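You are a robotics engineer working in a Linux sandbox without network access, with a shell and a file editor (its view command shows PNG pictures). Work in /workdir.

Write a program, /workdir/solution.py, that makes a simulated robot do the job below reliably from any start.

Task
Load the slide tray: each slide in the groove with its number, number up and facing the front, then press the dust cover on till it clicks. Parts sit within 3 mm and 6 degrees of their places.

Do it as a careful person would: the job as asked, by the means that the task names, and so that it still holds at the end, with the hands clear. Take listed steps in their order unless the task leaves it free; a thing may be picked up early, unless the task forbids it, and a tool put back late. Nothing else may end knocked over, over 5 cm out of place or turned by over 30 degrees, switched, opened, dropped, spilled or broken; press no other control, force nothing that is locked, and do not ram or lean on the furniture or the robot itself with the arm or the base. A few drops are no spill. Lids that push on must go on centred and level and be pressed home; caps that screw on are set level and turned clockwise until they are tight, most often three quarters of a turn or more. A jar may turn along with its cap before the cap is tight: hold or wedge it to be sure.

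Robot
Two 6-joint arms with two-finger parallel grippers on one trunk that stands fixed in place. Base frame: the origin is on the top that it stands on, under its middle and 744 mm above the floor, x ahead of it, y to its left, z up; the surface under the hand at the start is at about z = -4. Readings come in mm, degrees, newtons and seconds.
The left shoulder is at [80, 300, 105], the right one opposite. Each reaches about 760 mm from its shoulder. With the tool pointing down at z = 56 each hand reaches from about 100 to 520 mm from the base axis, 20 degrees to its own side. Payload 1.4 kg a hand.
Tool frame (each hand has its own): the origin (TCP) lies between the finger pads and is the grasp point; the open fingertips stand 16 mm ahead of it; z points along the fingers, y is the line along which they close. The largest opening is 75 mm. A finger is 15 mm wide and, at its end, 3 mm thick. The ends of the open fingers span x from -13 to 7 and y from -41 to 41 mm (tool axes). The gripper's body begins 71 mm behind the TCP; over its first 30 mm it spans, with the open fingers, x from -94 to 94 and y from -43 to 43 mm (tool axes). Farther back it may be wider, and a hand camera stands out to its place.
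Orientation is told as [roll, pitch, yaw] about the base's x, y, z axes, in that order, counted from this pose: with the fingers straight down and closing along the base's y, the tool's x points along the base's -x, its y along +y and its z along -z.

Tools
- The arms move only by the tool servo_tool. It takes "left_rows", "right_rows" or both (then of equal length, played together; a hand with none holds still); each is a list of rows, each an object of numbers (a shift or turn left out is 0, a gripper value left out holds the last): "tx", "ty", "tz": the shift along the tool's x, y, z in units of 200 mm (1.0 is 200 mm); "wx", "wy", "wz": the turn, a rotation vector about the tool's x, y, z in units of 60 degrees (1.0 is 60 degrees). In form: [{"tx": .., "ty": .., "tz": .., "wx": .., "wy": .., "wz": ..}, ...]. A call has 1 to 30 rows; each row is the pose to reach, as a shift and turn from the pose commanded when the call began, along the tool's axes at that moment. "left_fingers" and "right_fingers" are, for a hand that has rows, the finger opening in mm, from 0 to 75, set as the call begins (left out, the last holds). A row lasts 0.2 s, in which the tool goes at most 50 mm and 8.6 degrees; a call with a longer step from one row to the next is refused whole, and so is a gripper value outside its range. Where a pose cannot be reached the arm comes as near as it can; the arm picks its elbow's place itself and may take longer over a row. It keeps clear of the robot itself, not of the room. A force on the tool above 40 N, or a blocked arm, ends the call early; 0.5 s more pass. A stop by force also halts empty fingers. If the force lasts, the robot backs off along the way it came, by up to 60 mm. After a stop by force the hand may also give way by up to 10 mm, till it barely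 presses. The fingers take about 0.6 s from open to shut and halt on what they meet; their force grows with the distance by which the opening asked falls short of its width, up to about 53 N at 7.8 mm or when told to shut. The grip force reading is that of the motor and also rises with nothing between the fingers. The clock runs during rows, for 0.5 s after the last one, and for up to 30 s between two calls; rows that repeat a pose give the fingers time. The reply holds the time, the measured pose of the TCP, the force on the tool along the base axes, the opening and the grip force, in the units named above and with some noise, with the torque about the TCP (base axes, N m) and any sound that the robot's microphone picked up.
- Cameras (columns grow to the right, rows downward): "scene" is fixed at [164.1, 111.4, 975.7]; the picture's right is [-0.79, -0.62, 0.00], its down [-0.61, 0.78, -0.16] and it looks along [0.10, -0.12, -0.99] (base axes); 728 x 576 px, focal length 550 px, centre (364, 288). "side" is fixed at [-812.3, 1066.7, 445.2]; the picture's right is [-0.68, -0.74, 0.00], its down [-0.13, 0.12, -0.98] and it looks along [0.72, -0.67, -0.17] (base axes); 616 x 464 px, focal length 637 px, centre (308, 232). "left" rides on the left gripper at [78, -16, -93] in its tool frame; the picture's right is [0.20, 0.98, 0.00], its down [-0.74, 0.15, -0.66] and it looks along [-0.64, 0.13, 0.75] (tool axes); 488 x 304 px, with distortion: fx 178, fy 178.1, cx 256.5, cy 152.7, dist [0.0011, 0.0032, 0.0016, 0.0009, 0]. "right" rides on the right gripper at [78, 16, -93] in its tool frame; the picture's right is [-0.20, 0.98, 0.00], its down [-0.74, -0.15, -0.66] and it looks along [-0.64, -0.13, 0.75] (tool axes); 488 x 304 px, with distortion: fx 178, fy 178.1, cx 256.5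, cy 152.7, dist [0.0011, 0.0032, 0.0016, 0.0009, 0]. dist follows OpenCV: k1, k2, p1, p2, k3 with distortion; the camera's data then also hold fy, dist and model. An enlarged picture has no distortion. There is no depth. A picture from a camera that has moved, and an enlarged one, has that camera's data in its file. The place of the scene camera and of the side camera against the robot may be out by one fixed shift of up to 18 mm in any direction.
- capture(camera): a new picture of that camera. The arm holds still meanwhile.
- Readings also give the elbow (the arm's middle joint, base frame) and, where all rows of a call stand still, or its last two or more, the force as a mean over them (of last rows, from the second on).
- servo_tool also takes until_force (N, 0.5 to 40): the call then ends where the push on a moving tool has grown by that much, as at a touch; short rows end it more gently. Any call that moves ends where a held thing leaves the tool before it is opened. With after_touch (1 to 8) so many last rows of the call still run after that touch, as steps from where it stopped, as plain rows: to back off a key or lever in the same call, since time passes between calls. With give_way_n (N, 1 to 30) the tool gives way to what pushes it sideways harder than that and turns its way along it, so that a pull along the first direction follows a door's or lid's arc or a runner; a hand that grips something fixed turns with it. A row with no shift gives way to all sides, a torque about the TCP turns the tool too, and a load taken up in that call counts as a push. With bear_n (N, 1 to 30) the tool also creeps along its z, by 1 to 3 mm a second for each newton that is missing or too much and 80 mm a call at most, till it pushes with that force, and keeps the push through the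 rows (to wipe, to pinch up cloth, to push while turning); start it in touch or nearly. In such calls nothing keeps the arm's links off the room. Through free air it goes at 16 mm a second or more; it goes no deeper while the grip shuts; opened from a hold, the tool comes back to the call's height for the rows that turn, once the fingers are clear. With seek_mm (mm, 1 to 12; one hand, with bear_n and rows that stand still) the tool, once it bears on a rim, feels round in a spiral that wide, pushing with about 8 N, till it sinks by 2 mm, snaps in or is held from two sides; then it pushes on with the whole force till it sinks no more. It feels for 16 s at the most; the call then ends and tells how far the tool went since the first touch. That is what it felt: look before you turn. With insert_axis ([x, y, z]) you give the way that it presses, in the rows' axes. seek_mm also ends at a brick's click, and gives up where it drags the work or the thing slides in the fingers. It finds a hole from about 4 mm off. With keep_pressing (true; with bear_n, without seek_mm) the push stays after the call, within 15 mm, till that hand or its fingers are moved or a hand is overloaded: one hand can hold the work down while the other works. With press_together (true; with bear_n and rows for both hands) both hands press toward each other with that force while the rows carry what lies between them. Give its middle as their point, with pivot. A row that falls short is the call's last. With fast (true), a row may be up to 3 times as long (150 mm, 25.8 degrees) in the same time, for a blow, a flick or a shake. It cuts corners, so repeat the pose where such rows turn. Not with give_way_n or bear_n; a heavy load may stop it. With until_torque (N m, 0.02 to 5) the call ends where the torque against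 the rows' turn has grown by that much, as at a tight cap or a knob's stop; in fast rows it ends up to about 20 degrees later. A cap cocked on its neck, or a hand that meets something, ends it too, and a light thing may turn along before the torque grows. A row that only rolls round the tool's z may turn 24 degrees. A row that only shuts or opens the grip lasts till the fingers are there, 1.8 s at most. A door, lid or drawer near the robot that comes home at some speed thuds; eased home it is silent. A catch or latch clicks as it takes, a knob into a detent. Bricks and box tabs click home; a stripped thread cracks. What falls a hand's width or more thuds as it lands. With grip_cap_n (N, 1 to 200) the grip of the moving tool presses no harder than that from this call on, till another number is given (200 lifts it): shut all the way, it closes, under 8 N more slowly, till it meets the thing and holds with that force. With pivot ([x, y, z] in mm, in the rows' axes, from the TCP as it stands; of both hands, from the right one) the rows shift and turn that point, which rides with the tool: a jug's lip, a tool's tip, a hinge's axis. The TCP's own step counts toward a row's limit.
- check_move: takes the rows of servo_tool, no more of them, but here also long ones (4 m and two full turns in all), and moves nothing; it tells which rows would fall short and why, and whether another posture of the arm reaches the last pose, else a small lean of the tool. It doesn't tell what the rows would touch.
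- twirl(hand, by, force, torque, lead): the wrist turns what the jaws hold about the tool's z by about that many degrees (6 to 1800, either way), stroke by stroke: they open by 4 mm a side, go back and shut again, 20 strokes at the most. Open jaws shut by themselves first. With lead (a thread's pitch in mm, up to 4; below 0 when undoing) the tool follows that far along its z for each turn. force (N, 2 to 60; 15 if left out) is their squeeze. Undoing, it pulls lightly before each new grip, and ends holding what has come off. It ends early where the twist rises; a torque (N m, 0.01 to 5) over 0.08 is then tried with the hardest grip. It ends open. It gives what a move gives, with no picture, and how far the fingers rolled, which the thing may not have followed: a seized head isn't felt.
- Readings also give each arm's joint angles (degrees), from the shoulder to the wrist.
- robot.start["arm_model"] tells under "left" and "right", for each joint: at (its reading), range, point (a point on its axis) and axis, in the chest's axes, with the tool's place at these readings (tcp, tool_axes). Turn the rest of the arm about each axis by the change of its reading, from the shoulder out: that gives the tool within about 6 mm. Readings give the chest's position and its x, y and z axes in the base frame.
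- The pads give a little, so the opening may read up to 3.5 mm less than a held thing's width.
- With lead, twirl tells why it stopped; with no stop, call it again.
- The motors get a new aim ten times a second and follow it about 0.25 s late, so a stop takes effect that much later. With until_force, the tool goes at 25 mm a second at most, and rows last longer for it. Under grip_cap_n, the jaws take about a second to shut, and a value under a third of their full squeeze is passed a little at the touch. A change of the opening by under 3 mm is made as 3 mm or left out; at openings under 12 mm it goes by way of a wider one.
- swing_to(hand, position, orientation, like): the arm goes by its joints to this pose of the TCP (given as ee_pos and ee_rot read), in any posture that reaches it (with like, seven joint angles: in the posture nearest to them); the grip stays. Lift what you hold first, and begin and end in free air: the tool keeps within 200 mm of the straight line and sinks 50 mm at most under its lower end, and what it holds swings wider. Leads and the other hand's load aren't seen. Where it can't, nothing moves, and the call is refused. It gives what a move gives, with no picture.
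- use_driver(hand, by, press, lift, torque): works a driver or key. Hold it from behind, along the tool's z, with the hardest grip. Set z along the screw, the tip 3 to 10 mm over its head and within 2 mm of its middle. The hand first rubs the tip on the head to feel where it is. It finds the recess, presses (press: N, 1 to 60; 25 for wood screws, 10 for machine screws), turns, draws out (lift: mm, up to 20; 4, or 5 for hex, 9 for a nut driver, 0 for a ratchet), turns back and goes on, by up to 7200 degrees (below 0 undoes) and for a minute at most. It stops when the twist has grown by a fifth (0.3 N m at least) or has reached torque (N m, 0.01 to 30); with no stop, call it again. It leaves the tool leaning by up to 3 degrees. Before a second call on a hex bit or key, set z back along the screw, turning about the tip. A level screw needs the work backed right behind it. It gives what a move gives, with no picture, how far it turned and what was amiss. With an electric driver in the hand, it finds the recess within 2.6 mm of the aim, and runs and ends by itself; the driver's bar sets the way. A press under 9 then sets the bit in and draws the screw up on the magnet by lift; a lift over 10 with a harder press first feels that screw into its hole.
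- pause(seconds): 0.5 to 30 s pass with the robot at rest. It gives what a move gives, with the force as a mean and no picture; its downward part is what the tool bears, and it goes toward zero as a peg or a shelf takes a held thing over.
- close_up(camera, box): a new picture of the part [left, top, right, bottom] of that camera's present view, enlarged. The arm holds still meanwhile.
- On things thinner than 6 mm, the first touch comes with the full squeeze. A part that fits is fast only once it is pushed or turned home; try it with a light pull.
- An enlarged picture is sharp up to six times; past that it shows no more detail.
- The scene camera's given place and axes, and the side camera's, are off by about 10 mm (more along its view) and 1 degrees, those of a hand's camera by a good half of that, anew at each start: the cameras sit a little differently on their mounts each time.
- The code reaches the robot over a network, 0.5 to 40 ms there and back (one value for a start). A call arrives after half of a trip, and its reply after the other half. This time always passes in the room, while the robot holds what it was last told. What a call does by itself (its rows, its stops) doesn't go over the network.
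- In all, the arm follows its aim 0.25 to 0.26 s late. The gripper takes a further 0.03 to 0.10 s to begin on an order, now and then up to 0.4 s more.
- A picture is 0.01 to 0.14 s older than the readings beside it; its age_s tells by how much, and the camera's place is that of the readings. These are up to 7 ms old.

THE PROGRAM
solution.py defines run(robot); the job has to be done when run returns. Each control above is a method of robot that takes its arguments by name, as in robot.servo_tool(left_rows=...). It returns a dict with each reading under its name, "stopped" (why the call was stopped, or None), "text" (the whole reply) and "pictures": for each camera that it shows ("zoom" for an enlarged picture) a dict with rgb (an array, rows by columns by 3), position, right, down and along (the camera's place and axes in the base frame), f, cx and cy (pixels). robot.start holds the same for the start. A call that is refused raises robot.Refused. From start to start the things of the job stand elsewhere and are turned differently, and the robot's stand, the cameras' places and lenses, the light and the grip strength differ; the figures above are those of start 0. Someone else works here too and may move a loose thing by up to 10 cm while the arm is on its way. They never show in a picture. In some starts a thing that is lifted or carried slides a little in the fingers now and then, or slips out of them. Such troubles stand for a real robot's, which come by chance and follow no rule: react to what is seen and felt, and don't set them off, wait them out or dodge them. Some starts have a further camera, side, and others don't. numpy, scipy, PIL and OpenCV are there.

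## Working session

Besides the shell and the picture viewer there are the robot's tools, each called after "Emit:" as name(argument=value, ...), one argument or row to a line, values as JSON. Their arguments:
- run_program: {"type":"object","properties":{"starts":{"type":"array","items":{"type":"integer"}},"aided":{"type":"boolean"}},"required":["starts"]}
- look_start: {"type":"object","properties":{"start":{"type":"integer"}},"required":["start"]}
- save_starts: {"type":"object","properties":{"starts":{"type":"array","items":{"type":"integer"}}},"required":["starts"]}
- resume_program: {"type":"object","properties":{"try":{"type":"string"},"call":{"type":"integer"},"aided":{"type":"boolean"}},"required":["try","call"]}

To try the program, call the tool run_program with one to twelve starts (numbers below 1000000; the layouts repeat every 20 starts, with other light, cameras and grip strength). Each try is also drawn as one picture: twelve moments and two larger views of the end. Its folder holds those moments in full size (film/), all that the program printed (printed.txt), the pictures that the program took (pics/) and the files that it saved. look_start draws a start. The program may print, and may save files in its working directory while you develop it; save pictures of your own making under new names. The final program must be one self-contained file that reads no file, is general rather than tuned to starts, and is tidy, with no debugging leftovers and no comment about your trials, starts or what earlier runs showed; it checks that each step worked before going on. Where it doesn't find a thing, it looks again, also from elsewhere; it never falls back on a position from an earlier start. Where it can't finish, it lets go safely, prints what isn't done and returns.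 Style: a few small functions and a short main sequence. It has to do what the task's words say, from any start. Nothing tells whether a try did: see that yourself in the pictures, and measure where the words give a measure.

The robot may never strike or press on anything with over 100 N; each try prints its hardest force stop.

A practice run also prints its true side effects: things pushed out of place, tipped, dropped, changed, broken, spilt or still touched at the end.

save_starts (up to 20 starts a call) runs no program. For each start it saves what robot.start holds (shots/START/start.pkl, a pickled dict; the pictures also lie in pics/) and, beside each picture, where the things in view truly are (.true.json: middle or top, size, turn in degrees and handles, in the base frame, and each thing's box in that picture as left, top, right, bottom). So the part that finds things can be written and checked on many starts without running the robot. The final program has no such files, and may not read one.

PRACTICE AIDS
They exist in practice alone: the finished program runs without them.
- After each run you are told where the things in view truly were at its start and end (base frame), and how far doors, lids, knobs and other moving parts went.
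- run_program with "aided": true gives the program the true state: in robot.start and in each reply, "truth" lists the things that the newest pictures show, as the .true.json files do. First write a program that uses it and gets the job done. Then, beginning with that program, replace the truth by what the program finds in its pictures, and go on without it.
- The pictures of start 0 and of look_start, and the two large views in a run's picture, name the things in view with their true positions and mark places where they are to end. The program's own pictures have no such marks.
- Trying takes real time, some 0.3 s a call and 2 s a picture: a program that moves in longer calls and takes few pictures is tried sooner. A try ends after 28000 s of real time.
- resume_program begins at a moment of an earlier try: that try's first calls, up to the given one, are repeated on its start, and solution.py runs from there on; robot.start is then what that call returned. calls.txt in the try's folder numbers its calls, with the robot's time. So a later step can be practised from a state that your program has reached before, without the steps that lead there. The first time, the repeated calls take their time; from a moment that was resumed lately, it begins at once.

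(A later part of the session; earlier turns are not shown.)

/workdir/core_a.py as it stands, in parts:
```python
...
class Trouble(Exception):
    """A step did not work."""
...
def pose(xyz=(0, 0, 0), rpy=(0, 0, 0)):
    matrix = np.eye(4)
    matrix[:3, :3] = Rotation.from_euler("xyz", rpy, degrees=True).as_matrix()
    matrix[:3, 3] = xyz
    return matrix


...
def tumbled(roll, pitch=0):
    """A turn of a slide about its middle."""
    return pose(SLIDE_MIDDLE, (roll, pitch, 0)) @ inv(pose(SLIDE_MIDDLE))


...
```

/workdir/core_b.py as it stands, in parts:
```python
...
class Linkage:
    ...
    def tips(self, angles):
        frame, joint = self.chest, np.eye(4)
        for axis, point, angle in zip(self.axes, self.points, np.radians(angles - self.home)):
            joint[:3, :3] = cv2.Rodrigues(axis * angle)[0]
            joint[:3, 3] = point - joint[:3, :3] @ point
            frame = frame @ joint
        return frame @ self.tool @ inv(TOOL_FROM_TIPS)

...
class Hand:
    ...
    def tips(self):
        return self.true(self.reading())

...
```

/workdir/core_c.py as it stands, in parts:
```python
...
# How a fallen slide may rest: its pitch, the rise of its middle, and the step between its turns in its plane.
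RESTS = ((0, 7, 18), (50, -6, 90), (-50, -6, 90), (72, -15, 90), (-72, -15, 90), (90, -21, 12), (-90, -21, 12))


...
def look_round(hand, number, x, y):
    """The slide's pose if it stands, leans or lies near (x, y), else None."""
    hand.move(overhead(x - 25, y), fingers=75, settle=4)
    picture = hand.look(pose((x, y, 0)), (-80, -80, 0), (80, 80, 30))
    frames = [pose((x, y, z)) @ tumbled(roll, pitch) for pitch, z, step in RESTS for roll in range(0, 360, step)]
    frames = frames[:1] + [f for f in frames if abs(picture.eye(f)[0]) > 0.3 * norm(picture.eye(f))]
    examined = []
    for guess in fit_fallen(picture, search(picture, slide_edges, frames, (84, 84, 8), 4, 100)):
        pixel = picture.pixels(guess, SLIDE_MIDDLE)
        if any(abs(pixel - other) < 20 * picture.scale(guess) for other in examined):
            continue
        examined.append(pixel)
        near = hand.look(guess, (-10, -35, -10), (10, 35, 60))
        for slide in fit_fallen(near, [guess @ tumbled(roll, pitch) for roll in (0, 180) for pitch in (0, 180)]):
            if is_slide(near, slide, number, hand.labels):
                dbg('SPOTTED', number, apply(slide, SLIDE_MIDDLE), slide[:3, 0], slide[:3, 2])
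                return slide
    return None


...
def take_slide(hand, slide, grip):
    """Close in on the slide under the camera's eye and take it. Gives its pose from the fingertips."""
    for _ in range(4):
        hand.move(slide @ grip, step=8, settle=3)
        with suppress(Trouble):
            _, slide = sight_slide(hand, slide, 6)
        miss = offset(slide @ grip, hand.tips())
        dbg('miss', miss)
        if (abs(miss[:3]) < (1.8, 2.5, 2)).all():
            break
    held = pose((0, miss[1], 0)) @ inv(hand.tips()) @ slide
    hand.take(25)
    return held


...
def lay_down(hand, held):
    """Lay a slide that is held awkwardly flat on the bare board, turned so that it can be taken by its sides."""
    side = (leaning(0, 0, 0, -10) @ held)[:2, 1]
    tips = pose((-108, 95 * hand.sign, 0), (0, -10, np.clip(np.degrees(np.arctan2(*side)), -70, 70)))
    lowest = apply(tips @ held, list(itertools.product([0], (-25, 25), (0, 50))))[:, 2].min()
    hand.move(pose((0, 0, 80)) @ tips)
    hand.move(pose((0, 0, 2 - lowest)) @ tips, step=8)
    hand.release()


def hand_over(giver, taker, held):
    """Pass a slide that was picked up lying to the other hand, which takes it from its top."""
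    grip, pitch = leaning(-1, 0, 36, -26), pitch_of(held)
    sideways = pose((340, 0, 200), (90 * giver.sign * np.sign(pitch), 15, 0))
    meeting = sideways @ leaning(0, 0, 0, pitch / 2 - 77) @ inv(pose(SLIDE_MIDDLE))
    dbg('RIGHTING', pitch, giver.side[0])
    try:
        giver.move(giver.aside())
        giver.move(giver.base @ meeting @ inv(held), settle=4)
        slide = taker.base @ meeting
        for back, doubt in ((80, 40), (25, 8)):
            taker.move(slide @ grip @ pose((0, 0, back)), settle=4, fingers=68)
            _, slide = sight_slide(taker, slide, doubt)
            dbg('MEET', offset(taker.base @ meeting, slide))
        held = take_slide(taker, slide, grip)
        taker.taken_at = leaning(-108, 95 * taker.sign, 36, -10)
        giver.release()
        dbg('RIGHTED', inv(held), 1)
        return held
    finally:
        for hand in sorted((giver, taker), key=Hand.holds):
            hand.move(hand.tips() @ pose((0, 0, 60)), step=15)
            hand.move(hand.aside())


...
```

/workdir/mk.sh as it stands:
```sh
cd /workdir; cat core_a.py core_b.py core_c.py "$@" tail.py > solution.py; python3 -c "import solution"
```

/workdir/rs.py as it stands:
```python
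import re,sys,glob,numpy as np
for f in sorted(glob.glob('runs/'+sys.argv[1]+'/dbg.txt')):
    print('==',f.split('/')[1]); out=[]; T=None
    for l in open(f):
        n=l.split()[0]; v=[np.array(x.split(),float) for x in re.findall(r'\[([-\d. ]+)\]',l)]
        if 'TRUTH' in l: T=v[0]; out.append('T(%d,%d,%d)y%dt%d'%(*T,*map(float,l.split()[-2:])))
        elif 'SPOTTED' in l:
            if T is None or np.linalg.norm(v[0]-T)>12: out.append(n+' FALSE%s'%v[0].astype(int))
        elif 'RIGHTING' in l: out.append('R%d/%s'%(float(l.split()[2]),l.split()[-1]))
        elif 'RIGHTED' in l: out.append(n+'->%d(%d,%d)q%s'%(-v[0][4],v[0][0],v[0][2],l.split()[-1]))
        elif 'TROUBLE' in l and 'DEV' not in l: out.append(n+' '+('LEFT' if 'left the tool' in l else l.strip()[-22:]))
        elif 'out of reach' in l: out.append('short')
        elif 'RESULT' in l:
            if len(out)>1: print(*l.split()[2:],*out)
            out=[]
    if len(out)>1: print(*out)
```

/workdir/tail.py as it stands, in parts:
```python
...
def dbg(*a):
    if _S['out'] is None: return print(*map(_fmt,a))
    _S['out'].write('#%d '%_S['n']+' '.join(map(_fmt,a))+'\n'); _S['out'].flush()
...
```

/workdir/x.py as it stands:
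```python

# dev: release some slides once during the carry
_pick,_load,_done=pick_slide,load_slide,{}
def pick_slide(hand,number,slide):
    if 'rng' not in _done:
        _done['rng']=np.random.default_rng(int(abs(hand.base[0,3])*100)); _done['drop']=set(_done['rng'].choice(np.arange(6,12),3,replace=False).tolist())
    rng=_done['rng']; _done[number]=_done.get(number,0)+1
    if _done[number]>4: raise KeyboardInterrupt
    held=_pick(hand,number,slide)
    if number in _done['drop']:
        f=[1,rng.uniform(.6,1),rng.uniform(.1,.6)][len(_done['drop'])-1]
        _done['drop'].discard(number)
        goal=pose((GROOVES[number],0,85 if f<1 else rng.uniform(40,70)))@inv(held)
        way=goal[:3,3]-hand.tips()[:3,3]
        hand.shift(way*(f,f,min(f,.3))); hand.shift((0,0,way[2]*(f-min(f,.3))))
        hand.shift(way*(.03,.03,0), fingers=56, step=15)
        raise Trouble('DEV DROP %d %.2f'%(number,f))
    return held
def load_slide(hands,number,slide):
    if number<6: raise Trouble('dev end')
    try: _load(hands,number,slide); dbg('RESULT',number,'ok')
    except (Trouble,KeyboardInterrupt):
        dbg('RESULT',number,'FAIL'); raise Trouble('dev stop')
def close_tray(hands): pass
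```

View /workdir/v/a.png

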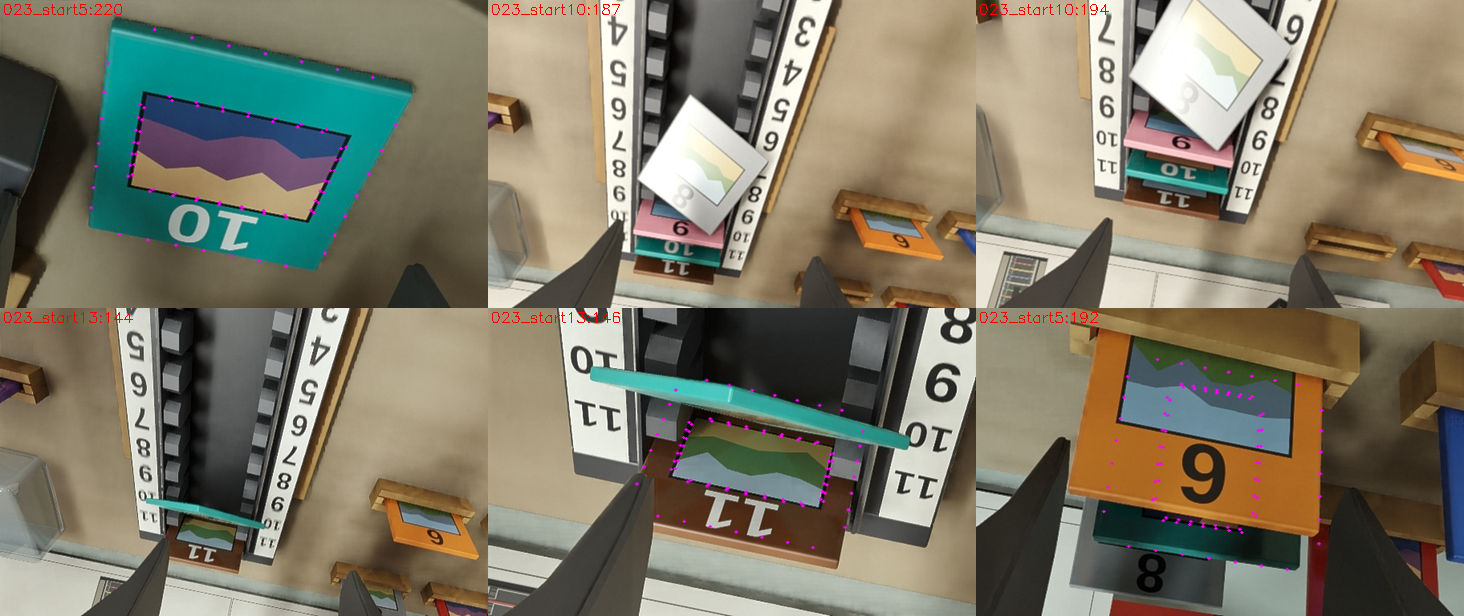

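```bash
cd /workdir && python3 - <<'E'
import glob,re,numpy as np
seen={}
for f in sorted(glob.glob('runs/*/dbg.txt')):
    for l in open(f):
        m=re.match(r'#\d+ cover \[(.*?)\] (\S+)$',l)
        if m and float(m[2])>.7:
            seen[f.split('/')[1].split('start')[1]]=np.array(m[1].split(),float)[[0,1,5]].round(); break
print(len(seen),{k:v.tolist() for k,v in seen.items() if np.linalg.norm(v[:2]-(100,-210))>15})
c=open('core_c.py').read()
c=c.replace('''RESTS = ((0, 7, 18), (50, -6, 90), (-50, -6, 90), (72, -15, 90), (-72, -15, 90), (90, -21, 12), (-90, -21, 12))
''','''RESTS = [(0, 7, 18), (50, -6, 90), (-50, -6, 90), (72, -15, 90), (-72, -15, 90), (90, -21, 12), (-90, -21, 12)]
RESTS_ON_TRAY = [(pitch, 12, 15) for pitch in (-85, -65, -45, -22, 22, 45, 65, 85)]
''')
c=c.replace('''    frames = [pose((x, y, z)) @ tumbled(roll, pitch) for pitch, z, step in RESTS for roll in range(0, 360, step)]
''','''    rests = RESTS + RESTS_ON_TRAY if abs(y) < 60 else RESTS
    frames = [pose((x, y, z)) @ tumbled(roll, pitch) for pitch, z, step in rests for roll in range(0, 360, step)]
''')
c=c.replace("95 * hand.sign","115 * hand.sign").replace("95 * taker.sign","115 * taker.sign")
c=c.replace('''            break
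    held = pose((0, miss[1], 0)) @ inv(hand.tips()) @ slide
''','''            break
    if norm(miss[:3]) > 9:
        raise Trouble("the fingers can't get at the slide")
    held = pose((0, miss[1], 0)) @ inv(hand.tips()) @ slide
''')
open('core_c.py','w').write(c)
x=open('x.py').read()
x=x.replace("f=[1,rng.uniform(.6,1),rng.uniform(.1,.6)]","f=[1,rng.uniform(.6,1),rng.uniform(.1,.6)]")
E
sh mk.sh x.py; grep -B4 'left the tool' runs/023_start2/dbg.txt | cut -c1-120 | head -6
```

```text
29 {}
#178     mv r 269.90 [385.0, -30.2, 71.4] [45.0, -22.0, -28.8] F [0.6, -0.2, -1.3] g 49.60 20.60
#179     mv r 271.40 [380.2, -28.4, 136.6] [43.8, -20.8, -27.7] F [0.5, -0.6, -0.9] g 49.60 20.70
#180     mv r 274.20 [227.8, -108.2, 94.4] [-1.6, -7.0, -69.3] F [0.4, 0.1, -0.1] g 49.60 20.30
#181     mv r 276.00 [226.6, -108.9, 54.4] [-1.8, -6.9, -69.6] F [-0.8, 0.1, 0.8] g 31.30 0.00
#181 NOTE stopped in row 6 (right hand): the held thing left the tool; the commanded pose is now the measured one {'stop
#181 TROUBLE stopped in row 6 (right hand): the held thing left the tool; the commanded pose is now the measured one
```

Emit:
run_program(
  starts=[5,10,13,14,16,18],
  aided=true,
)

```text
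start 5: the program ran to its end; ended at 541 s after 319 calls; force stops 0; side effects: none; picture: runs/024_start5/film.png
truly, at the start (base frame, mm): red slide middle [411.0, 274.0, 31.0], turned -84.0 degrees; yellow slide middle [281.0, -81.0, 31.0], turned -84.0 degrees; blue slide middle [336.0, 266.0, 31.0], turned -84.0 degrees; white slide middle [372.0, -233.0, 31.0], turned -84.0 degrees; green slide middle [297.0, -240.0, 31.0], turned -84.0 degrees; orange slide middle [344.0, 187.0, 31.0], turned -84.0 degrees; purple slide middle [355.0, -73.0, 31.0], turned -84.0 degrees; grey slide middle [419.0, 194.0, 31.0], turned -84.0 degrees; pink slide middle [364.0, -153.0, 31.0], turned -84.0 degrees; teal slide middle [328.0, 346.0, 31.0], turned -84.0 degrees; brown slide middle [289.0, -161.0, 31.0], turned -84.0 degrees; dust cover middle [443.0, -145.0, 34.0], turned 6.0 degrees; slide tray middle [322.0, 54.0, 22.0], turned -84.0 degrees; slide tray board middle [322.0, 54.0, 9.0], turned -84.0 degrees; slide tray leaflet middle [596.0, -9.0, 131.0], turned -86.0 degrees
truly, at the end (base frame, mm): red slide middle [411.0, 274.0, 31.0], turned -84.0 degrees; yellow slide middle [281.0, -81.0, 31.0], turned -84.0 degrees; blue slide middle [336.0, 266.0, 31.0], turned -84.0 degrees; white slide middle [372.0, -232.0, 31.0], turned -84.0 degrees; green slide middle [297.0, -240.0, 31.0], turned -84.0 degrees; orange slide middle [322.0, 54.0, 36.0], turned -84.0 degrees; purple slide middle [338.0, 56.0, 36.0], turned -84.0 degrees; grey slide middle [354.0, 57.0, 36.0], turned -84.0 degrees; pink slide middle [370.0, 59.0, 36.0], turned -83.0 degrees; teal slide middle [386.0, 61.0, 36.0], turned -84.0 degrees; brown slide middle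 [402.0, 62.0, 36.0], turned -84.0 degrees; dust cover middle [446.0, -144.0, 34.0], turned 5.0 degrees; slide tray middle [322.0, 54.0, 22.0], turned -84.0 degrees; slide tray board middle [323.0, 54.0, 9.0], turned -84.0 degrees; slide tray leaflet middle [596.0, -9.0, 131.0], turned -86.0 degrees
Not done: dev end. Slides not loaded: [1, 2, 3, 4, 5]. The cover is not clicked on.

start 10: the program ran to its end; ended at 472 s after 282 calls; force stops 0; side effects: none; picture: runs/024_start10/film.png
truly, at the start (base frame, mm): red slide middle [435.0, 232.0, 28.0], turned -87.0 degrees; yellow slide middle [291.0, -117.0, 28.0], turned -87.0 degrees; blue slide middle [361.0, 227.0, 28.0], turned -87.0 degrees; white slide middle [375.0, -273.0, 28.0], turned -87.0 degrees; green slide middle [300.0, -277.0, 28.0], turned -87.0 degrees; orange slide middle [365.0, 148.0, 28.0], turned -87.0 degrees; purple slide middle [366.0, -113.0, 28.0], turned -87.0 degrees; grey slide middle [440.0, 152.0, 28.0], turned -87.0 degrees; pink slide middle [371.0, -193.0, 28.0], turned -87.0 degrees; teal slide middle [356.0, 307.0, 28.0], turned -87.0 degrees; brown slide middle [296.0, -197.0, 28.0], turned -87.0 degrees; dust cover middle [450.0, -188.0, 31.0], turned 3.0 degrees; slide tray middle [338.0, 16.0, 18.0], turned -87.0 degrees; slide tray board middle [338.0, 16.0, 6.0], turned -87.0 degrees; slide tray leaflet middle [603.0, 25.0, 128.0], turned -88.0 degrees
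truly, at the end (base frame, mm): red slide middle [435.0, 232.0, 28.0], turned -87.0 degrees; yellow slide middle [291.0, -117.0, 28.0], turned -87.0 degrees; blue slide middle [361.0, 228.0, 28.0], turned -87.0 degrees; white slide middle [375.0, -272.0, 28.0], turned -87.0 degrees; green slide middle [300.0, -277.0, 28.0], turned -87.0 degrees; orange slide middle [365.0, 148.0, 28.0], turned -87.0 degrees; purple slide middle [352.0, -63.0, 16.0], turned 98.0 degrees; grey slide middle [370.0, 18.0, 33.0], turned -86.0 degrees; pink slide middle [386.0, 20.0, 33.0], turned -87.0 degrees; teal slide middle [401.0, 21.0, 33.0], turned -87.0 degrees; brown slide middle [418.0, 22.0, 33.0], turned -87.0 degrees; dust cover middle [450.0, -188.0, 31.0], turned 3.0 degrees; slide tray middle [338.0, 16.0, 18.0], turned -87.0 degrees; slide tray board middle [338.0, 16.0, 6.0], turned -87.0 degrees; slide tray leaflet middle [603.0, 25.0, 128.0], turned -88.0 degrees
Not done: dev stop. Slides not loaded: [1, 2, 3, 4, 5, 6, 7]. The cover is not clicked on.

start 13: the program ran to its end; ended at 1041 s after 529 calls; force stops 0; side effects: none; picture: runs/024_start13/film.png
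truly, at the start (base frame, mm): red slide middle [422.0, 110.0, 28.0], turned -91.0 degrees; yellow slide middle [252.0, -228.0, 28.0], turned -91.0 degrees; blue slide middle [347.0, 111.0, 28.0], turned -91.0 degrees; white slide middle [325.0, -389.0, 28.0], turned -91.0 degrees; green slide middle [250.0, -388.0, 28.0], turned -91.0 degrees; orange slide middle [346.0, 31.0, 28.0], turned -91.0 degrees; purple slide middle [327.0, -229.0, 28.0], turned -91.0 degrees; grey slide middle [421.0, 30.0, 28.0], turned -91.0 degrees; pink slide middle [326.0, -309.0, 28.0], turned -91.0 degrees; teal slide middle [348.0, 191.0, 28.0], turned -91.0 degrees; brown slide middle [251.0, -308.0, 28.0], turned -91.0 degrees; dust cover middle [406.0, -310.0, 31.0], turned -1.0 degrees; slide tray middle [309.0, -98.0, 18.0], turned -91.0 degrees; slide tray board middle [309.0, -98.0, 6.0], turned -91.0 degrees; slide tray leaflet middle [573.0, -78.0, 127.0], turned -91.0 degrees
truly, at the end (base frame, mm): red slide middle [422.0, 110.0, 28.0], turned -91.0 degrees; yellow slide middle [252.0, -228.0, 28.0], turned -91.0 degrees; blue slide middle [347.0, 111.0, 28.0], turned -91.0 degrees; white slide middle [326.0, -389.0, 28.0], turned -91.0 degrees; green slide middle [251.0, -388.0, 28.0], turned -91.0 degrees; orange slide middle [309.0, -98.0, 33.0], turned -90.0 degrees; purple slide middle [325.0, -99.0, 33.0], turned -91.0 degrees; grey slide middle [341.0, -99.0, 33.0], turned -91.0 degrees; pink slide middle [357.0, -99.0, 33.0], turned -90.0 degrees; teal slide middle [374.0, -99.0, 33.0], turned -91.0 degrees; brown slide middle [389.0, -100.0, 33.0], turned -91.0 degrees; dust cover middle [411.0, -310.0, 31.0], turned -1.0 degrees; slide tray middle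 [309.0, -98.0, 18.0], turned -91.0 degrees; slide tray board middle [309.0, -99.0, 6.0], turned -91.0 degrees; slide tray leaflet middle [573.0, -78.0, 127.0], turned -91.0 degrees
Not done: dev end. Slides not loaded: [1, 2, 3, 4, 5]. The cover is not clicked on.

start 14: the program ran to its end; ended at 329 s after 207 calls; force stops 0; side effects: none; picture: runs/024_start14/film.png
truly, at the start (base frame, mm): red slide middle [454.0, 206.0, 29.0], turned -96.0 degrees; yellow slide middle [256.0, -116.0, 29.0], turned -96.0 degrees; blue slide middle [379.0, 214.0, 29.0], turned -96.0 degrees; white slide middle [315.0, -283.0, 29.0], turned -96.0 degrees; green slide middle [240.0, -275.0, 29.0], turned -96.0 degrees; orange slide middle [371.0, 134.0, 29.0], turned -96.0 degrees; purple slide middle [331.0, -123.0, 29.0], turned -96.0 degrees; grey slide middle [446.0, 127.0, 29.0], turned -96.0 degrees; pink slide middle [323.0, -203.0, 29.0], turned -96.0 degrees; teal slide middle [387.0, 293.0, 29.0], turned -96.0 degrees; brown slide middle [248.0, -196.0, 29.0], turned -96.0 degrees; dust cover middle [402.0, -211.0, 32.0], turned -6.0 degrees; slide tray middle [324.0, 8.0, 20.0], turned -96.0 degrees; slide tray board middle [324.0, 8.0, 7.0], turned -96.0 degrees; slide tray leaflet middle [593.0, -7.0, 129.0], turned -96.0 degrees
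truly, at the end (base frame, mm): red slide middle [454.0, 206.0, 29.0], turned -96.0 degrees; yellow slide middle [256.0, -116.0, 29.0], turned -96.0 degrees; blue slide middle [379.0, 213.0, 29.0], turned -96.0 degrees; white slide middle [315.0, -283.0, 29.0], turned -96.0 degrees; green slide middle [240.0, -276.0, 29.0], turned -96.0 degrees; orange slide middle [371.0, 133.0, 29.0], turned -96.0 degrees; purple slide middle [331.0, -124.0, 29.0], turned -96.0 degrees; grey slide middle [446.0, 126.0, 29.0], turned -96.0 degrees; pink slide middle [323.0, -203.0, 29.0], turned -96.0 degrees; teal slide middle [388.0, 1.0, 45.0], turned -96.0 degrees; brown slide middle [404.0, -2.0, 34.0], turned -96.0 degrees; dust cover middle [403.0, -211.0, 32.0], turned -6.0 degrees; slide tray middle [324.0, 7.0, 20.0], turned -96.0 degrees; slide tray board middle [324.0, 8.0, 7.0], turned -96.0 degrees; slide tray leaflet middle [593.0, -7.0, 129.0], turned -96.0 degrees
Not done: dev stop. Slides not loaded: [1, 2, 3, 4, 5, 6, 7, 8, 9, 10]. The cover is not clicked on.

start 16: the program ran to its end; ended at 852 s after 452 calls; force stops 0; side effects: none; picture: runs/024_start16/film.png
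truly, at the start (base frame, mm): red slide middle [450.0, 264.0, 24.0], turned -86.0 degrees; yellow slide middle [308.0, -86.0, 24.0], turned -86.0 degrees; blue slide middle [376.0, 259.0, 24.0], turned -86.0 degrees; white slide middle [393.0, -241.0, 24.0], turned -86.0 degrees; green slide middle [318.0, -246.0, 24.0], turned -86.0 degrees; orange slide middle [381.0, 179.0, 24.0], turned -86.0 degrees; purple slide middle [382.0, -81.0, 24.0], turned -86.0 degrees; grey slide middle [456.0, 184.0, 24.0], turned -86.0 degrees; pink slide middle [388.0, -161.0, 24.0], turned -86.0 degrees; teal slide middle [370.0, 339.0, 24.0], turned -86.0 degrees; brown slide middle [313.0, -166.0, 24.0], turned -86.0 degrees; dust cover middle [467.0, -156.0, 27.0], turned 4.0 degrees; slide tray middle [354.0, 47.0, 15.0], turned -86.0 degrees; slide tray board middle [354.0, 47.0, 2.0], turned -86.0 degrees; slide tray leaflet middle [623.0, 67.0, 124.0], turned -89.0 degrees; scrap tray middle [649.0, 267.0, -233.0], turned -86.0 degrees
truly, at the end (base frame, mm): red slide middle [450.0, 264.0, 24.0], turned -86.0 degrees; yellow slide middle [307.0, -86.0, 24.0], turned -86.0 degrees; blue slide middle [376.0, 259.0, 24.0], turned -86.0 degrees; white slide middle [393.0, -241.0, 24.0], turned -86.0 degrees; green slide middle [318.0, -245.0, 24.0], turned -86.0 degrees; orange slide middle [336.0, 48.0, 20.0], turned -87.0 degrees; purple slide middle [371.0, 48.0, 29.0], turned -86.0 degrees; grey slide middle [387.0, 49.0, 29.0], turned -86.0 degrees; pink slide middle [403.0, 50.0, 29.0], turned -86.0 degrees; teal slide middle [418.0, 51.0, 29.0], turned -86.0 degrees; brown slide middle [434.0, 52.0, 29.0], turned -87.0 degrees; dust cover middle [468.0,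 -156.0, 27.0], turned 3.0 degrees; slide tray middle [355.0, 47.0, 15.0], turned -87.0 degrees; slide tray board middle [354.0, 47.0, 2.0], turned -86.0 degrees; slide tray leaflet middle [623.0, 67.0, 124.0], turned -89.0 degrees
Not done: dev stop. Slides not loaded: [1, 2, 3, 4, 5, 6]. The cover is not clicked on.

start 18: the program ran to its end; ended at 594 s after 302 calls; force stops 0; side effects: none; picture: runs/024_start18/film.png
truly, at the start (base frame, mm): red slide middle [448.0, 150.0, 24.0], turned -97.0 degrees; yellow slide middle [243.0, -167.0, 24.0], turned -97.0 degrees; blue slide middle [374.0, 159.0, 24.0], turned -97.0 degrees; white slide middle [298.0, -335.0, 24.0], turned -97.0 degrees; green slide middle [224.0, -326.0, 24.0], turned -97.0 degrees; orange slide middle [364.0, 80.0, 24.0], turned -97.0 degrees; purple slide middle [318.0, -176.0, 24.0], turned -97.0 degrees; grey slide middle [438.0, 71.0, 24.0], turned -97.0 degrees; pink slide middle [308.0, -256.0, 24.0], turned -97.0 degrees; teal slide middle [383.0, 239.0, 24.0], turned -97.0 degrees; brown slide middle [234.0, -247.0, 24.0], turned -97.0 degrees; dust cover middle [387.0, -265.0, 27.0], turned -7.0 degrees; slide tray leaflet middle [574.0, -85.0, 124.0], turned -96.0 degrees; slide tray middle [313.0, -45.0, 15.0], turned -97.0 degrees; slide tray board middle [313.0, -45.0, 2.0], turned -97.0 degrees
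truly, at the end (base frame, mm): red slide middle [231.0, 90.0, 1.0], turned -19.0 degrees; yellow slide middle [243.0, -167.0, 24.0], turned -97.0 degrees; blue slide middle [373.0, 159.0, 24.0], turned -97.0 degrees; white slide middle [298.0, -335.0, 24.0], turned -97.0 degrees; green slide middle [224.0, -326.0, 24.0], turned -97.0 degrees; orange slide middle [364.0, 80.0, 24.0], turned -97.0 degrees; purple slide middle [318.0, -176.0, 24.0], turned -97.0 degrees; grey slide middle [438.0, 71.0, 24.0], turned -97.0 degrees; pink slide middle [308.0, -256.0, 24.0], turned -97.0 degrees; teal slide middle [379.0, 63.0, 24.0], turned -97.0 degrees; brown slide middle [393.0, -54.0, 29.0], turned -96.0 degrees; dust cover middle [387.0, -265.0, 27.0], turned -7.0 degrees; slide tray middle [313.0, -45.0, 15.0], turned -97.0 degrees; slide tray board middle [313.0, -45.0, 2.0], turned -97.0 degrees; slide tray leaflet middle [574.0, -85.0, 124.0], turned -96.0 degrees
Not done: dev stop. Slides not loaded: [1, 2, 3, 4, 5, 6, 7, 8, 9, 10]. The cover is not clicked on.
```

```bash
cd /workdir && python3 rs.py '024*' | sed 's/short //g' | cut -c1-330; for s in 10 14 18; do grep -v -e " mv " -e fits -e NOTE -e bearings runs/024_start$s/dbg.txt | tac | sed '/DEV DROP/q' | tac | head -24 | cut -c1-100; done
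```

```text
== 024_start10
11 ok T(-29,-178,25)y-1t1 T(80,0,30)y0t0
7 FAIL T(8,-79,13)y184t90 #224 can't get at the slide T(8,-79,13)y184t90 #246 can't get at the slide T(9,-79,13)y185t90 #268 can't get at the slide T(9,-79,13)y185t90
== 024_start13
10 ok T(27,335,10)y193t90 T(-93,133,1)y243t90 T(-106,113,1)y-30t90 R-71/l #226->25(-2,35)q1 T(64,0,30)y0t0
9 ok T(44,-164,11)y90t90 #304 de is not where it was #306 de is not where it was T(-105,-111,1)y21t90 R-80/r #349->25(-2,36)q1 T(48,0,30)y1t0
8 ok T(28,1,40)y15t52 T(-66,127,1)y-23t90 R105/l #450->25(-1,36)q1 T(32,0,30)y1t0
== 024_start14
11 ok T(-8,-138,25)y0t0 T(79,0,30)y0t0
10 FAIL T(64,2,40)y0t51 #155 BLE the fingers missed T(64,0,41)y0t44 #174  slide is out of reach T(64,0,41)y0t44 #193  slide is out of reach T(64,0,41)y0t44 short
== 024_start16
9 ok T(23,-175,39)y0t0 #150 de is not where it was #154 de is not where it was #156 BLE the fingers missed T(43,-175,25)y0t66 T(-100,-116,2)y1t90 R106/r #211 de is not where it was #213->25(-1,36)q1 T(48,0,30)y0t0
7 ok T(44,-112,10)y-92t90 #291 can't get at the slide T(44,-112,10)y-92t89 T(-102,-109,2)y-20t90 R106/r #348 de is not where it was #350->25(-1,36)q1 T(16,0,30)y0t0
6 FAIL T(5,-5,44)y-21t43 #402 de is not where it was #404 BLE the fingers missed T(-18,2,21)y0t90 #421  slide is out of reach T(-18,2,21)y0t90 #438  slide is out of reach T(-18,2,21)y0t90
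== 024_start18
11 ok T(31,-97,25)y89t90 T(-127,-143,2)y40t90 R106/r #149->25(0,34)q1 T(80,0,30)y1t0
10 FAIL T(51,115,25)y0t1 #189 FALSE[ 36 131  18] #195 another slide is there T(51,115,25)y0t1 #218 FALSE[ 41 214  12] #224 another slide is there T(51,115,25)y0t1 #240 FALSE[112 209  19] T(52,115,25)y0t0
== 024_start5
11 ok T(-15,-144,25)y1t0 #98 de is not where it was T(80,0,30)y0t0
9 ok T(43,-145,11)y90t90 #180 de is not where it was #182 de is not where it was #184 de is not where it was #186 de is not where it was T(-106,-110,2)y20t90 R-73/r #228->26(-1,36)q1 T(48,0,30)y1t0
#201 TROUBLE DEV DROP 7 0.73
#205 read 10 0.69 0.72
#205 groove 7 [-4.1 0.3 -5.4 -0.6 2.5 -0.1] 0.52
#207 TRUTH 7 [8.5 -79.8 13.0] 184.00 90
#210 read 7 0.73 0.95
#210 SPOTTED 7 [10.2 -82.1 10.4] [0.0 -0.1 -1.0] [-1.0 -0.1 -0.0]
#216 sight [34.2 -79.3 11.7 123.3 -4.4 -118.1] 1.00
#216 pick 7 [34.2 -79.3 11.7 123.3 -4.4 -118.1] [110.3 -0.0 -142.2]
#216 read 7 0.72 0.95
#218 sight [34.2 -78.1 11.6 122.2 -3.4 -119.9] 0.92
#218 miss [12.9 -2.9 17.5 -0.0 -4.1 -0.8]
#220 sight [34.0 -78.0 11.8 122.3 -3.4 -119.8] 0.92
#220 miss [13.2 -3.0 16.8 0.7 -2.4 -0.8]
#222 sight [33.9 -78.0 11.9 122.4 -3.4 -119.8] 0.92
#222 miss [13.2 -2.9 16.9 0.8 -2.4 -0.8]
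#224 sight [34.0 -77.9 11.9 122.3 -3.4 -119.8] 0.92
#224 miss [13.1 -3.0 16.8 0.7 -2.4 -0.8]
#224 TROUBLE the fingers can't get at the slide
#227 read 9 0.69 0.72
#227 groove 7 [-13.6 -0.4 1.4 -0.9 5.9 -0.5] 0.53
#229 TRUTH 7 [8.5 -79.8 13.0] 184.00 90
#232 read 7 0.72 0.95
#232 SPOTTED 7 [9.5 -81.1 10.4] [0.0 -0.1 -1.0] [-1.0 -0.1 -0.0]
#238 sight [33.9 -79.6 11.7 123.3 -4.4 -118.0] 1.00
#130 TROUBLE DEV DROP 10 0.94
#134 read 1 0.58 0.74
#134 groove 10 [-10.8 0.2 -2.8 0.2 2.5 0.7] 0.36
#136 TRUTH 10 [64.1 2.7 40.0] 0.00 51
#139 read 10 0.74 0.94
#139 SPOTTED 10 [62.5 3.0 40.1] [1.0 0.0 0.0] [-0.0 -0.8 0.6]
#145 sight [63.0 23.3 24.6 51.3 -0.6 0.5] 0.91
#145 pick 10 [63.0 23.3 24.6 51.3 -0.6 0.5] [-87.9 -22.7 22.7]
#145 read 10 0.75 0.93
#147 sight [66.2 15.7 21.8 43.4 -1.2 0.6] 0.95
#147 miss [1.8 0.0 5.0 6.9 0.5 -3.3]
#149 sight [66.0 14.2 21.0 43.4 -0.8 0.4] 0.97
#149 miss [7.1 -3.7 4.0 -0.8 -1.3 -0.7]
#151 sight [65.9 14.1 20.9 43.4 -0.8 0.3] 0.96
#151 miss [7.1 -3.5 3.4 -0.4 -1.2 -0.2]
#153 sight [65.9 14.1 20.9 43.4 -0.8 0.3] 0.97
#153 miss [7.0 -3.5 3.5 -0.4 -1.4 -0.2]
#155 TROUBLE the fingers missed
#158 read 2 0.41 0.49
#158 groove 10 [-10.5 -0.2 -4.3 -0.5 1.2 0.4] 0.31
#160 TRUTH 10 [64.3 0.7 41.0] 0.00 44
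#163 read 10 0.76 0.94
#163 SPOTTED 10 [60.9 1.2 40.5] [1.0 0.0 0.0] [-0.0 -0.7 0.7]
#174 TROUBLE the slide is out of reach
#180 TROUBLE DEV DROP 10 0.62
#184 read 11 0.84 0.98
#184 groove 10 [12.6 -0.0 5.2 -0.3 -3.0 0.2] 0.66
#186 TRUTH 10 [51.4 115.1 25.0] 0.00 1
#189 read 8 0.78 0.89
#189 read 10 0.79 0.80
#189 SPOTTED 10 [36.8 131.6 18.6] [1.0 -0.0 0.1] [0.1 0.0 -1.0]
#195 sight [33.7 130.4 44.7 -178.4 0.6 -8.6] 0.83
#195 pick 10 [33.7 130.4 44.7 -178.4 0.6 -8.6] [175.3 -0.0 -41.1]
#195 read 2 0.25 0.25
#195 TROUBLE another slide is there
#198 read 8 0.67 0.68
#198 groove 10 [6.7 -0.1 0.3 -0.4 1.5 -0.3] 0.44
#200 TRUTH 10 [51.4 115.1 25.0] 0.00 1
#203 read 10 0.79 0.79
#203 read 8 0.79 0.88
#203 read 6 0.89 0.98
#203 read 10 0.75 0.75
#204 read 8 0.73 0.79
#204 read 10 0.77 0.78
#204 read 10 0.79 0.80
#204 read 3 0.79 0.97
#210 read 8 0.85 0.94
#210 read 1 0.00 0.00
```

```bash
cd /workdir && python3 - <<'E'
import glob,re,numpy as np
P=[];S=[];G=[]
for f in sorted(glob.glob('runs/01[6-9]*/dbg.txt')+glob.glob('runs/02*/dbg.txt')):
    L=open(f).read().split('\n'); T=None
    for i,l in enumerate(L):
        v=[np.array(x.split(),float) for x in re.findall(r'\[([-\d. ]+)\]',l)]
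        if 'TRUTH' in l: T=v[0]
        if ' pick ' in l and ' read ' in L[i+1] and l.split()[2]==L[i+1].split()[2]: P.append((float(L[i+1].split()[-1]),f[5:-8],l.split()[0],l.split()[2]))
        if 'SPOTTED' in l and ' read ' in L[i-1] and float(L[i-1].split()[-1])>0: S.append((float(L[i-1].split()[-1]),None if T is None else bool(np.linalg.norm(v[0]-T)<12),l.split()[2]))
        if ' groove ' in l and l.split()[2]==L[i-1].split()[2] and float(l.split()[-1])>.6: G.append((float(L[i-1].split()[-1]),float(l.split()[-1])))
print(len(P),sorted(P)[:12]); print(len(S),sorted(S)[:14]); print(len(G),sorted(G)[:6],sorted(G,key=lambda g:g[1])[:6])
E
grep -l 'left the tool' runs/0{0,1}*/dbg.txt
```

```text
550 [(0.0, '020_start7', '#2072', '1'), (0.0, '020_start7', '#2092', '1'), (0.0, '020_start7', '#2106', '1'), (0.49, '020_start7', '#2136', '1'), (0.69, '021_start12', '#237', '7'), (0.78, '021_start7', '#194', '8'), (0.8, '021_start7', '#172', '8'), (0.8, '024_start18', '#246', '10'), (0.82, '021_start7', '#208', '8'), (0.87, '020_start7', '#245', '10'), (0.88, '020_start7', '#536', '9'), (0.89, '020_start0', '#818', '6')]
137 [(0.8, False, '10'), (0.8, False, '10'), (0.8, True, '10'), (0.81, False, '10'), (0.92, True, '1'), (0.92, True, '6'), (0.93, True, '1'), (0.93, True, '1'), (0.93, True, '1'), (0.93, True, '10'), (0.93, True, '10'), (0.93, True, '10'), (0.94, True, '1'), (0.94, True, '10')]
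227 [(0.51, 0.63), (0.91, 0.84), (0.91, 0.9), (0.92, 0.63), (0.92, 0.89), (0.92, 0.9)] [(0.92, 0.63), (0.51, 0.63), (0.96, 0.76), (0.95, 0.8), (0.95, 0.8), (0.94, 0.81)]
runs/007_start2/dbg.txt
runs/013_start12/dbg.txt
runs/013_start2/dbg.txt
runs/016_start14/dbg.txt
runs/018_start40/dbg.txt
runs/018_start50/dbg.txt
```

```bash
cd /workdir && for r in 007_start2 013_start12 013_start2 016_start14 018_start40 018_start50; do echo == $r; grep -m1 -B4 'left the tool' runs/$r/dbg.txt | cut -c1-125 | head -4; done; python3 st.py '018*' | cut -c1-200
```

```text
== 007_start2
#30     mv r 23.60 [281.7, -222.8, 51.1] [2.8, -30.0, 0.1] F [0.7, 1.2, 0.0] g 67.90 0.00
#31     mv r 26.20 [282.0, -222.8, 50.8] [2.8, -30.1, 0.1] F [0.6, 0.2, 0.1] g 49.30 22.30
#32     mv r 27.70 [279.9, -223.4, 66.8] [2.7, -29.8, 0.1] F [-0.2, 0.4, -0.1] g 49.30 21.90
#33     mv r 29.10 [282.1, -224.9, 122.8] [2.6, -29.9, 0.0] F [-1.3, 0.4, -1.3] g 37.50 0.00
== 013_start12
#281     mv r 456.30 [462.5, -222.6, 59.4] [3.7, -28.2, -7.1] F [1.2, -0.7, 0.6] g 75.00 0.00
#282 cover [99.3 -212.0 0.5 -0.3 -0.4 0.4] 0.95 [0.2 -0.1 -0.7 0.0 0.6 -0.1]
#283     mv r 458.10 [462.0, -222.6, 59.0] [3.7, -28.2, -7.1] F [-0.1, 0.0, 0.0] g 49.20 54.90
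#284     mv r 459.60 [462.5, -222.2, 127.4] [3.5, -27.9, -6.9] F [-1.5, 0.4, -2.1] g 0.00 41.90
== 013_start2
#282     mv r 460.60 [436.5, -224.9, 62.1] [2.8, -29.9, 0.3] F [0.5, -0.6, 0.0] g 75.00 0.00
#283 cover [99.1 -212.3 1.9 -0.5 0.6 0.4] 0.94 [-1.0 -1.4 0.5 0.0 -0.0 0.1]
#284     mv r 462.50 [436.3, -225.0, 62.3] [2.9, -29.9, 0.3] F [1.1, -0.2, 0.1] g 49.30 57.50
#285     mv r 463.90 [436.4, -224.7, 115.4] [2.8, -29.8, 0.4] F [3.0, -0.2, 0.9] g 0.00 39.90
== 016_start14
#326     mv r 506.40 [399.4, -206.2, 70.1] [3.2, -31.9, -8.3] F [-0.3, 0.2, 0.6] g 74.90 0.20
#327 cover [97.5 -214.2 -1.1 -0.4 0.5 -0.3] 0.92 [1.2 -0.6 -0.8 0.0 0.1 0.1]
#328     mv r 508.40 [399.2, -206.5, 70.0] [3.3, -31.8, -8.2] F [0.2, 1.0, 1.2] g 49.30 59.40
#329     mv r 510.90 [398.8, -208.8, 152.7] [2.9, -31.8, -8.2] F [-0.2, 0.8, 0.0] g 0.00 41.70
== 018_start40
#117 sight [19.1 -211.9 -0.1 -0.3 0.4 0.7] 0.97
#118     mv r 166.80 [395.5, -147.5, 47.1] [-0.2, -28.6, 4.4] F [-0.5, 0.3, 0.8] g 49.30 25.70
#119     mv r 168.30 [394.5, -147.7, 63.6] [-0.4, -28.3, 4.5] F [0.1, 0.4, -1.3] g 49.30 25.50
#120     mv r 170.00 [395.5, -148.8, 141.2] [-0.3, -28.3, 4.4] F [1.0, 0.9, 0.8] g 38.20 0.10
== 018_start50
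#319 sight [109.6 212.4 0.5 0.8 -0.2 -0.2] 0.97
#320     mv l 506.70 [430.4, 229.4, 50.4] [-3.7, -30.4, 6.8] F [-1.1, 0.5, 0.1] g 49.40 22.10
#321     mv l 508.30 [430.6, 230.0, 66.2] [-3.5, -29.9, 6.8] F [0.2, 0.6, -0.3] g 49.40 21.90
#322     mv l 509.70 [432.2, 229.3, 143.2] [-3.5, -30.1, 6.7] F [2.6, -0.1, 0.7] g 37.60 0.10
018_start40 
   #120 TROUBLE stopped in row 5 (right hand): the held thing left the tool #390'snap'
018_start41 #370'snap'
018_start42 #367'snap'
018_start43 #75 slip11 [-1.5 0.2 36.1 -0.3 -29.5 -0.7] #99 slip10 [-1.4 -0.4 36.5 -0.1 -29.4 -0.4] lean5=-12.0 #369'snap'
018_start44 lean5=-24.0 #381'snap'
018_start45 #391'snap'
018_start46 #361'snap'
018_start47 #63 FOUND 9 
   #156 TROUBLE slide 10 was not found
018_start48 #375'snap'
018_start49 #75 slip11 [-1.2 0.3 38.3 -0.2 -29.4 -0.4] #123 slip9 [-0.5 0.5 36.1 -0.2 -28.4 -0.2] lean5=-18.0 
   #347 TROUBLE the cover is not where it was #376'snap'
018_start50 #75 slip11 [0.1 0.2 35.6 -0.5 -29.3 -0.6] 
   #322 TROUBLE stopped in row 5 (left hand): the held thing left the tool #386'snap'
018_start51 #362'snap'
```

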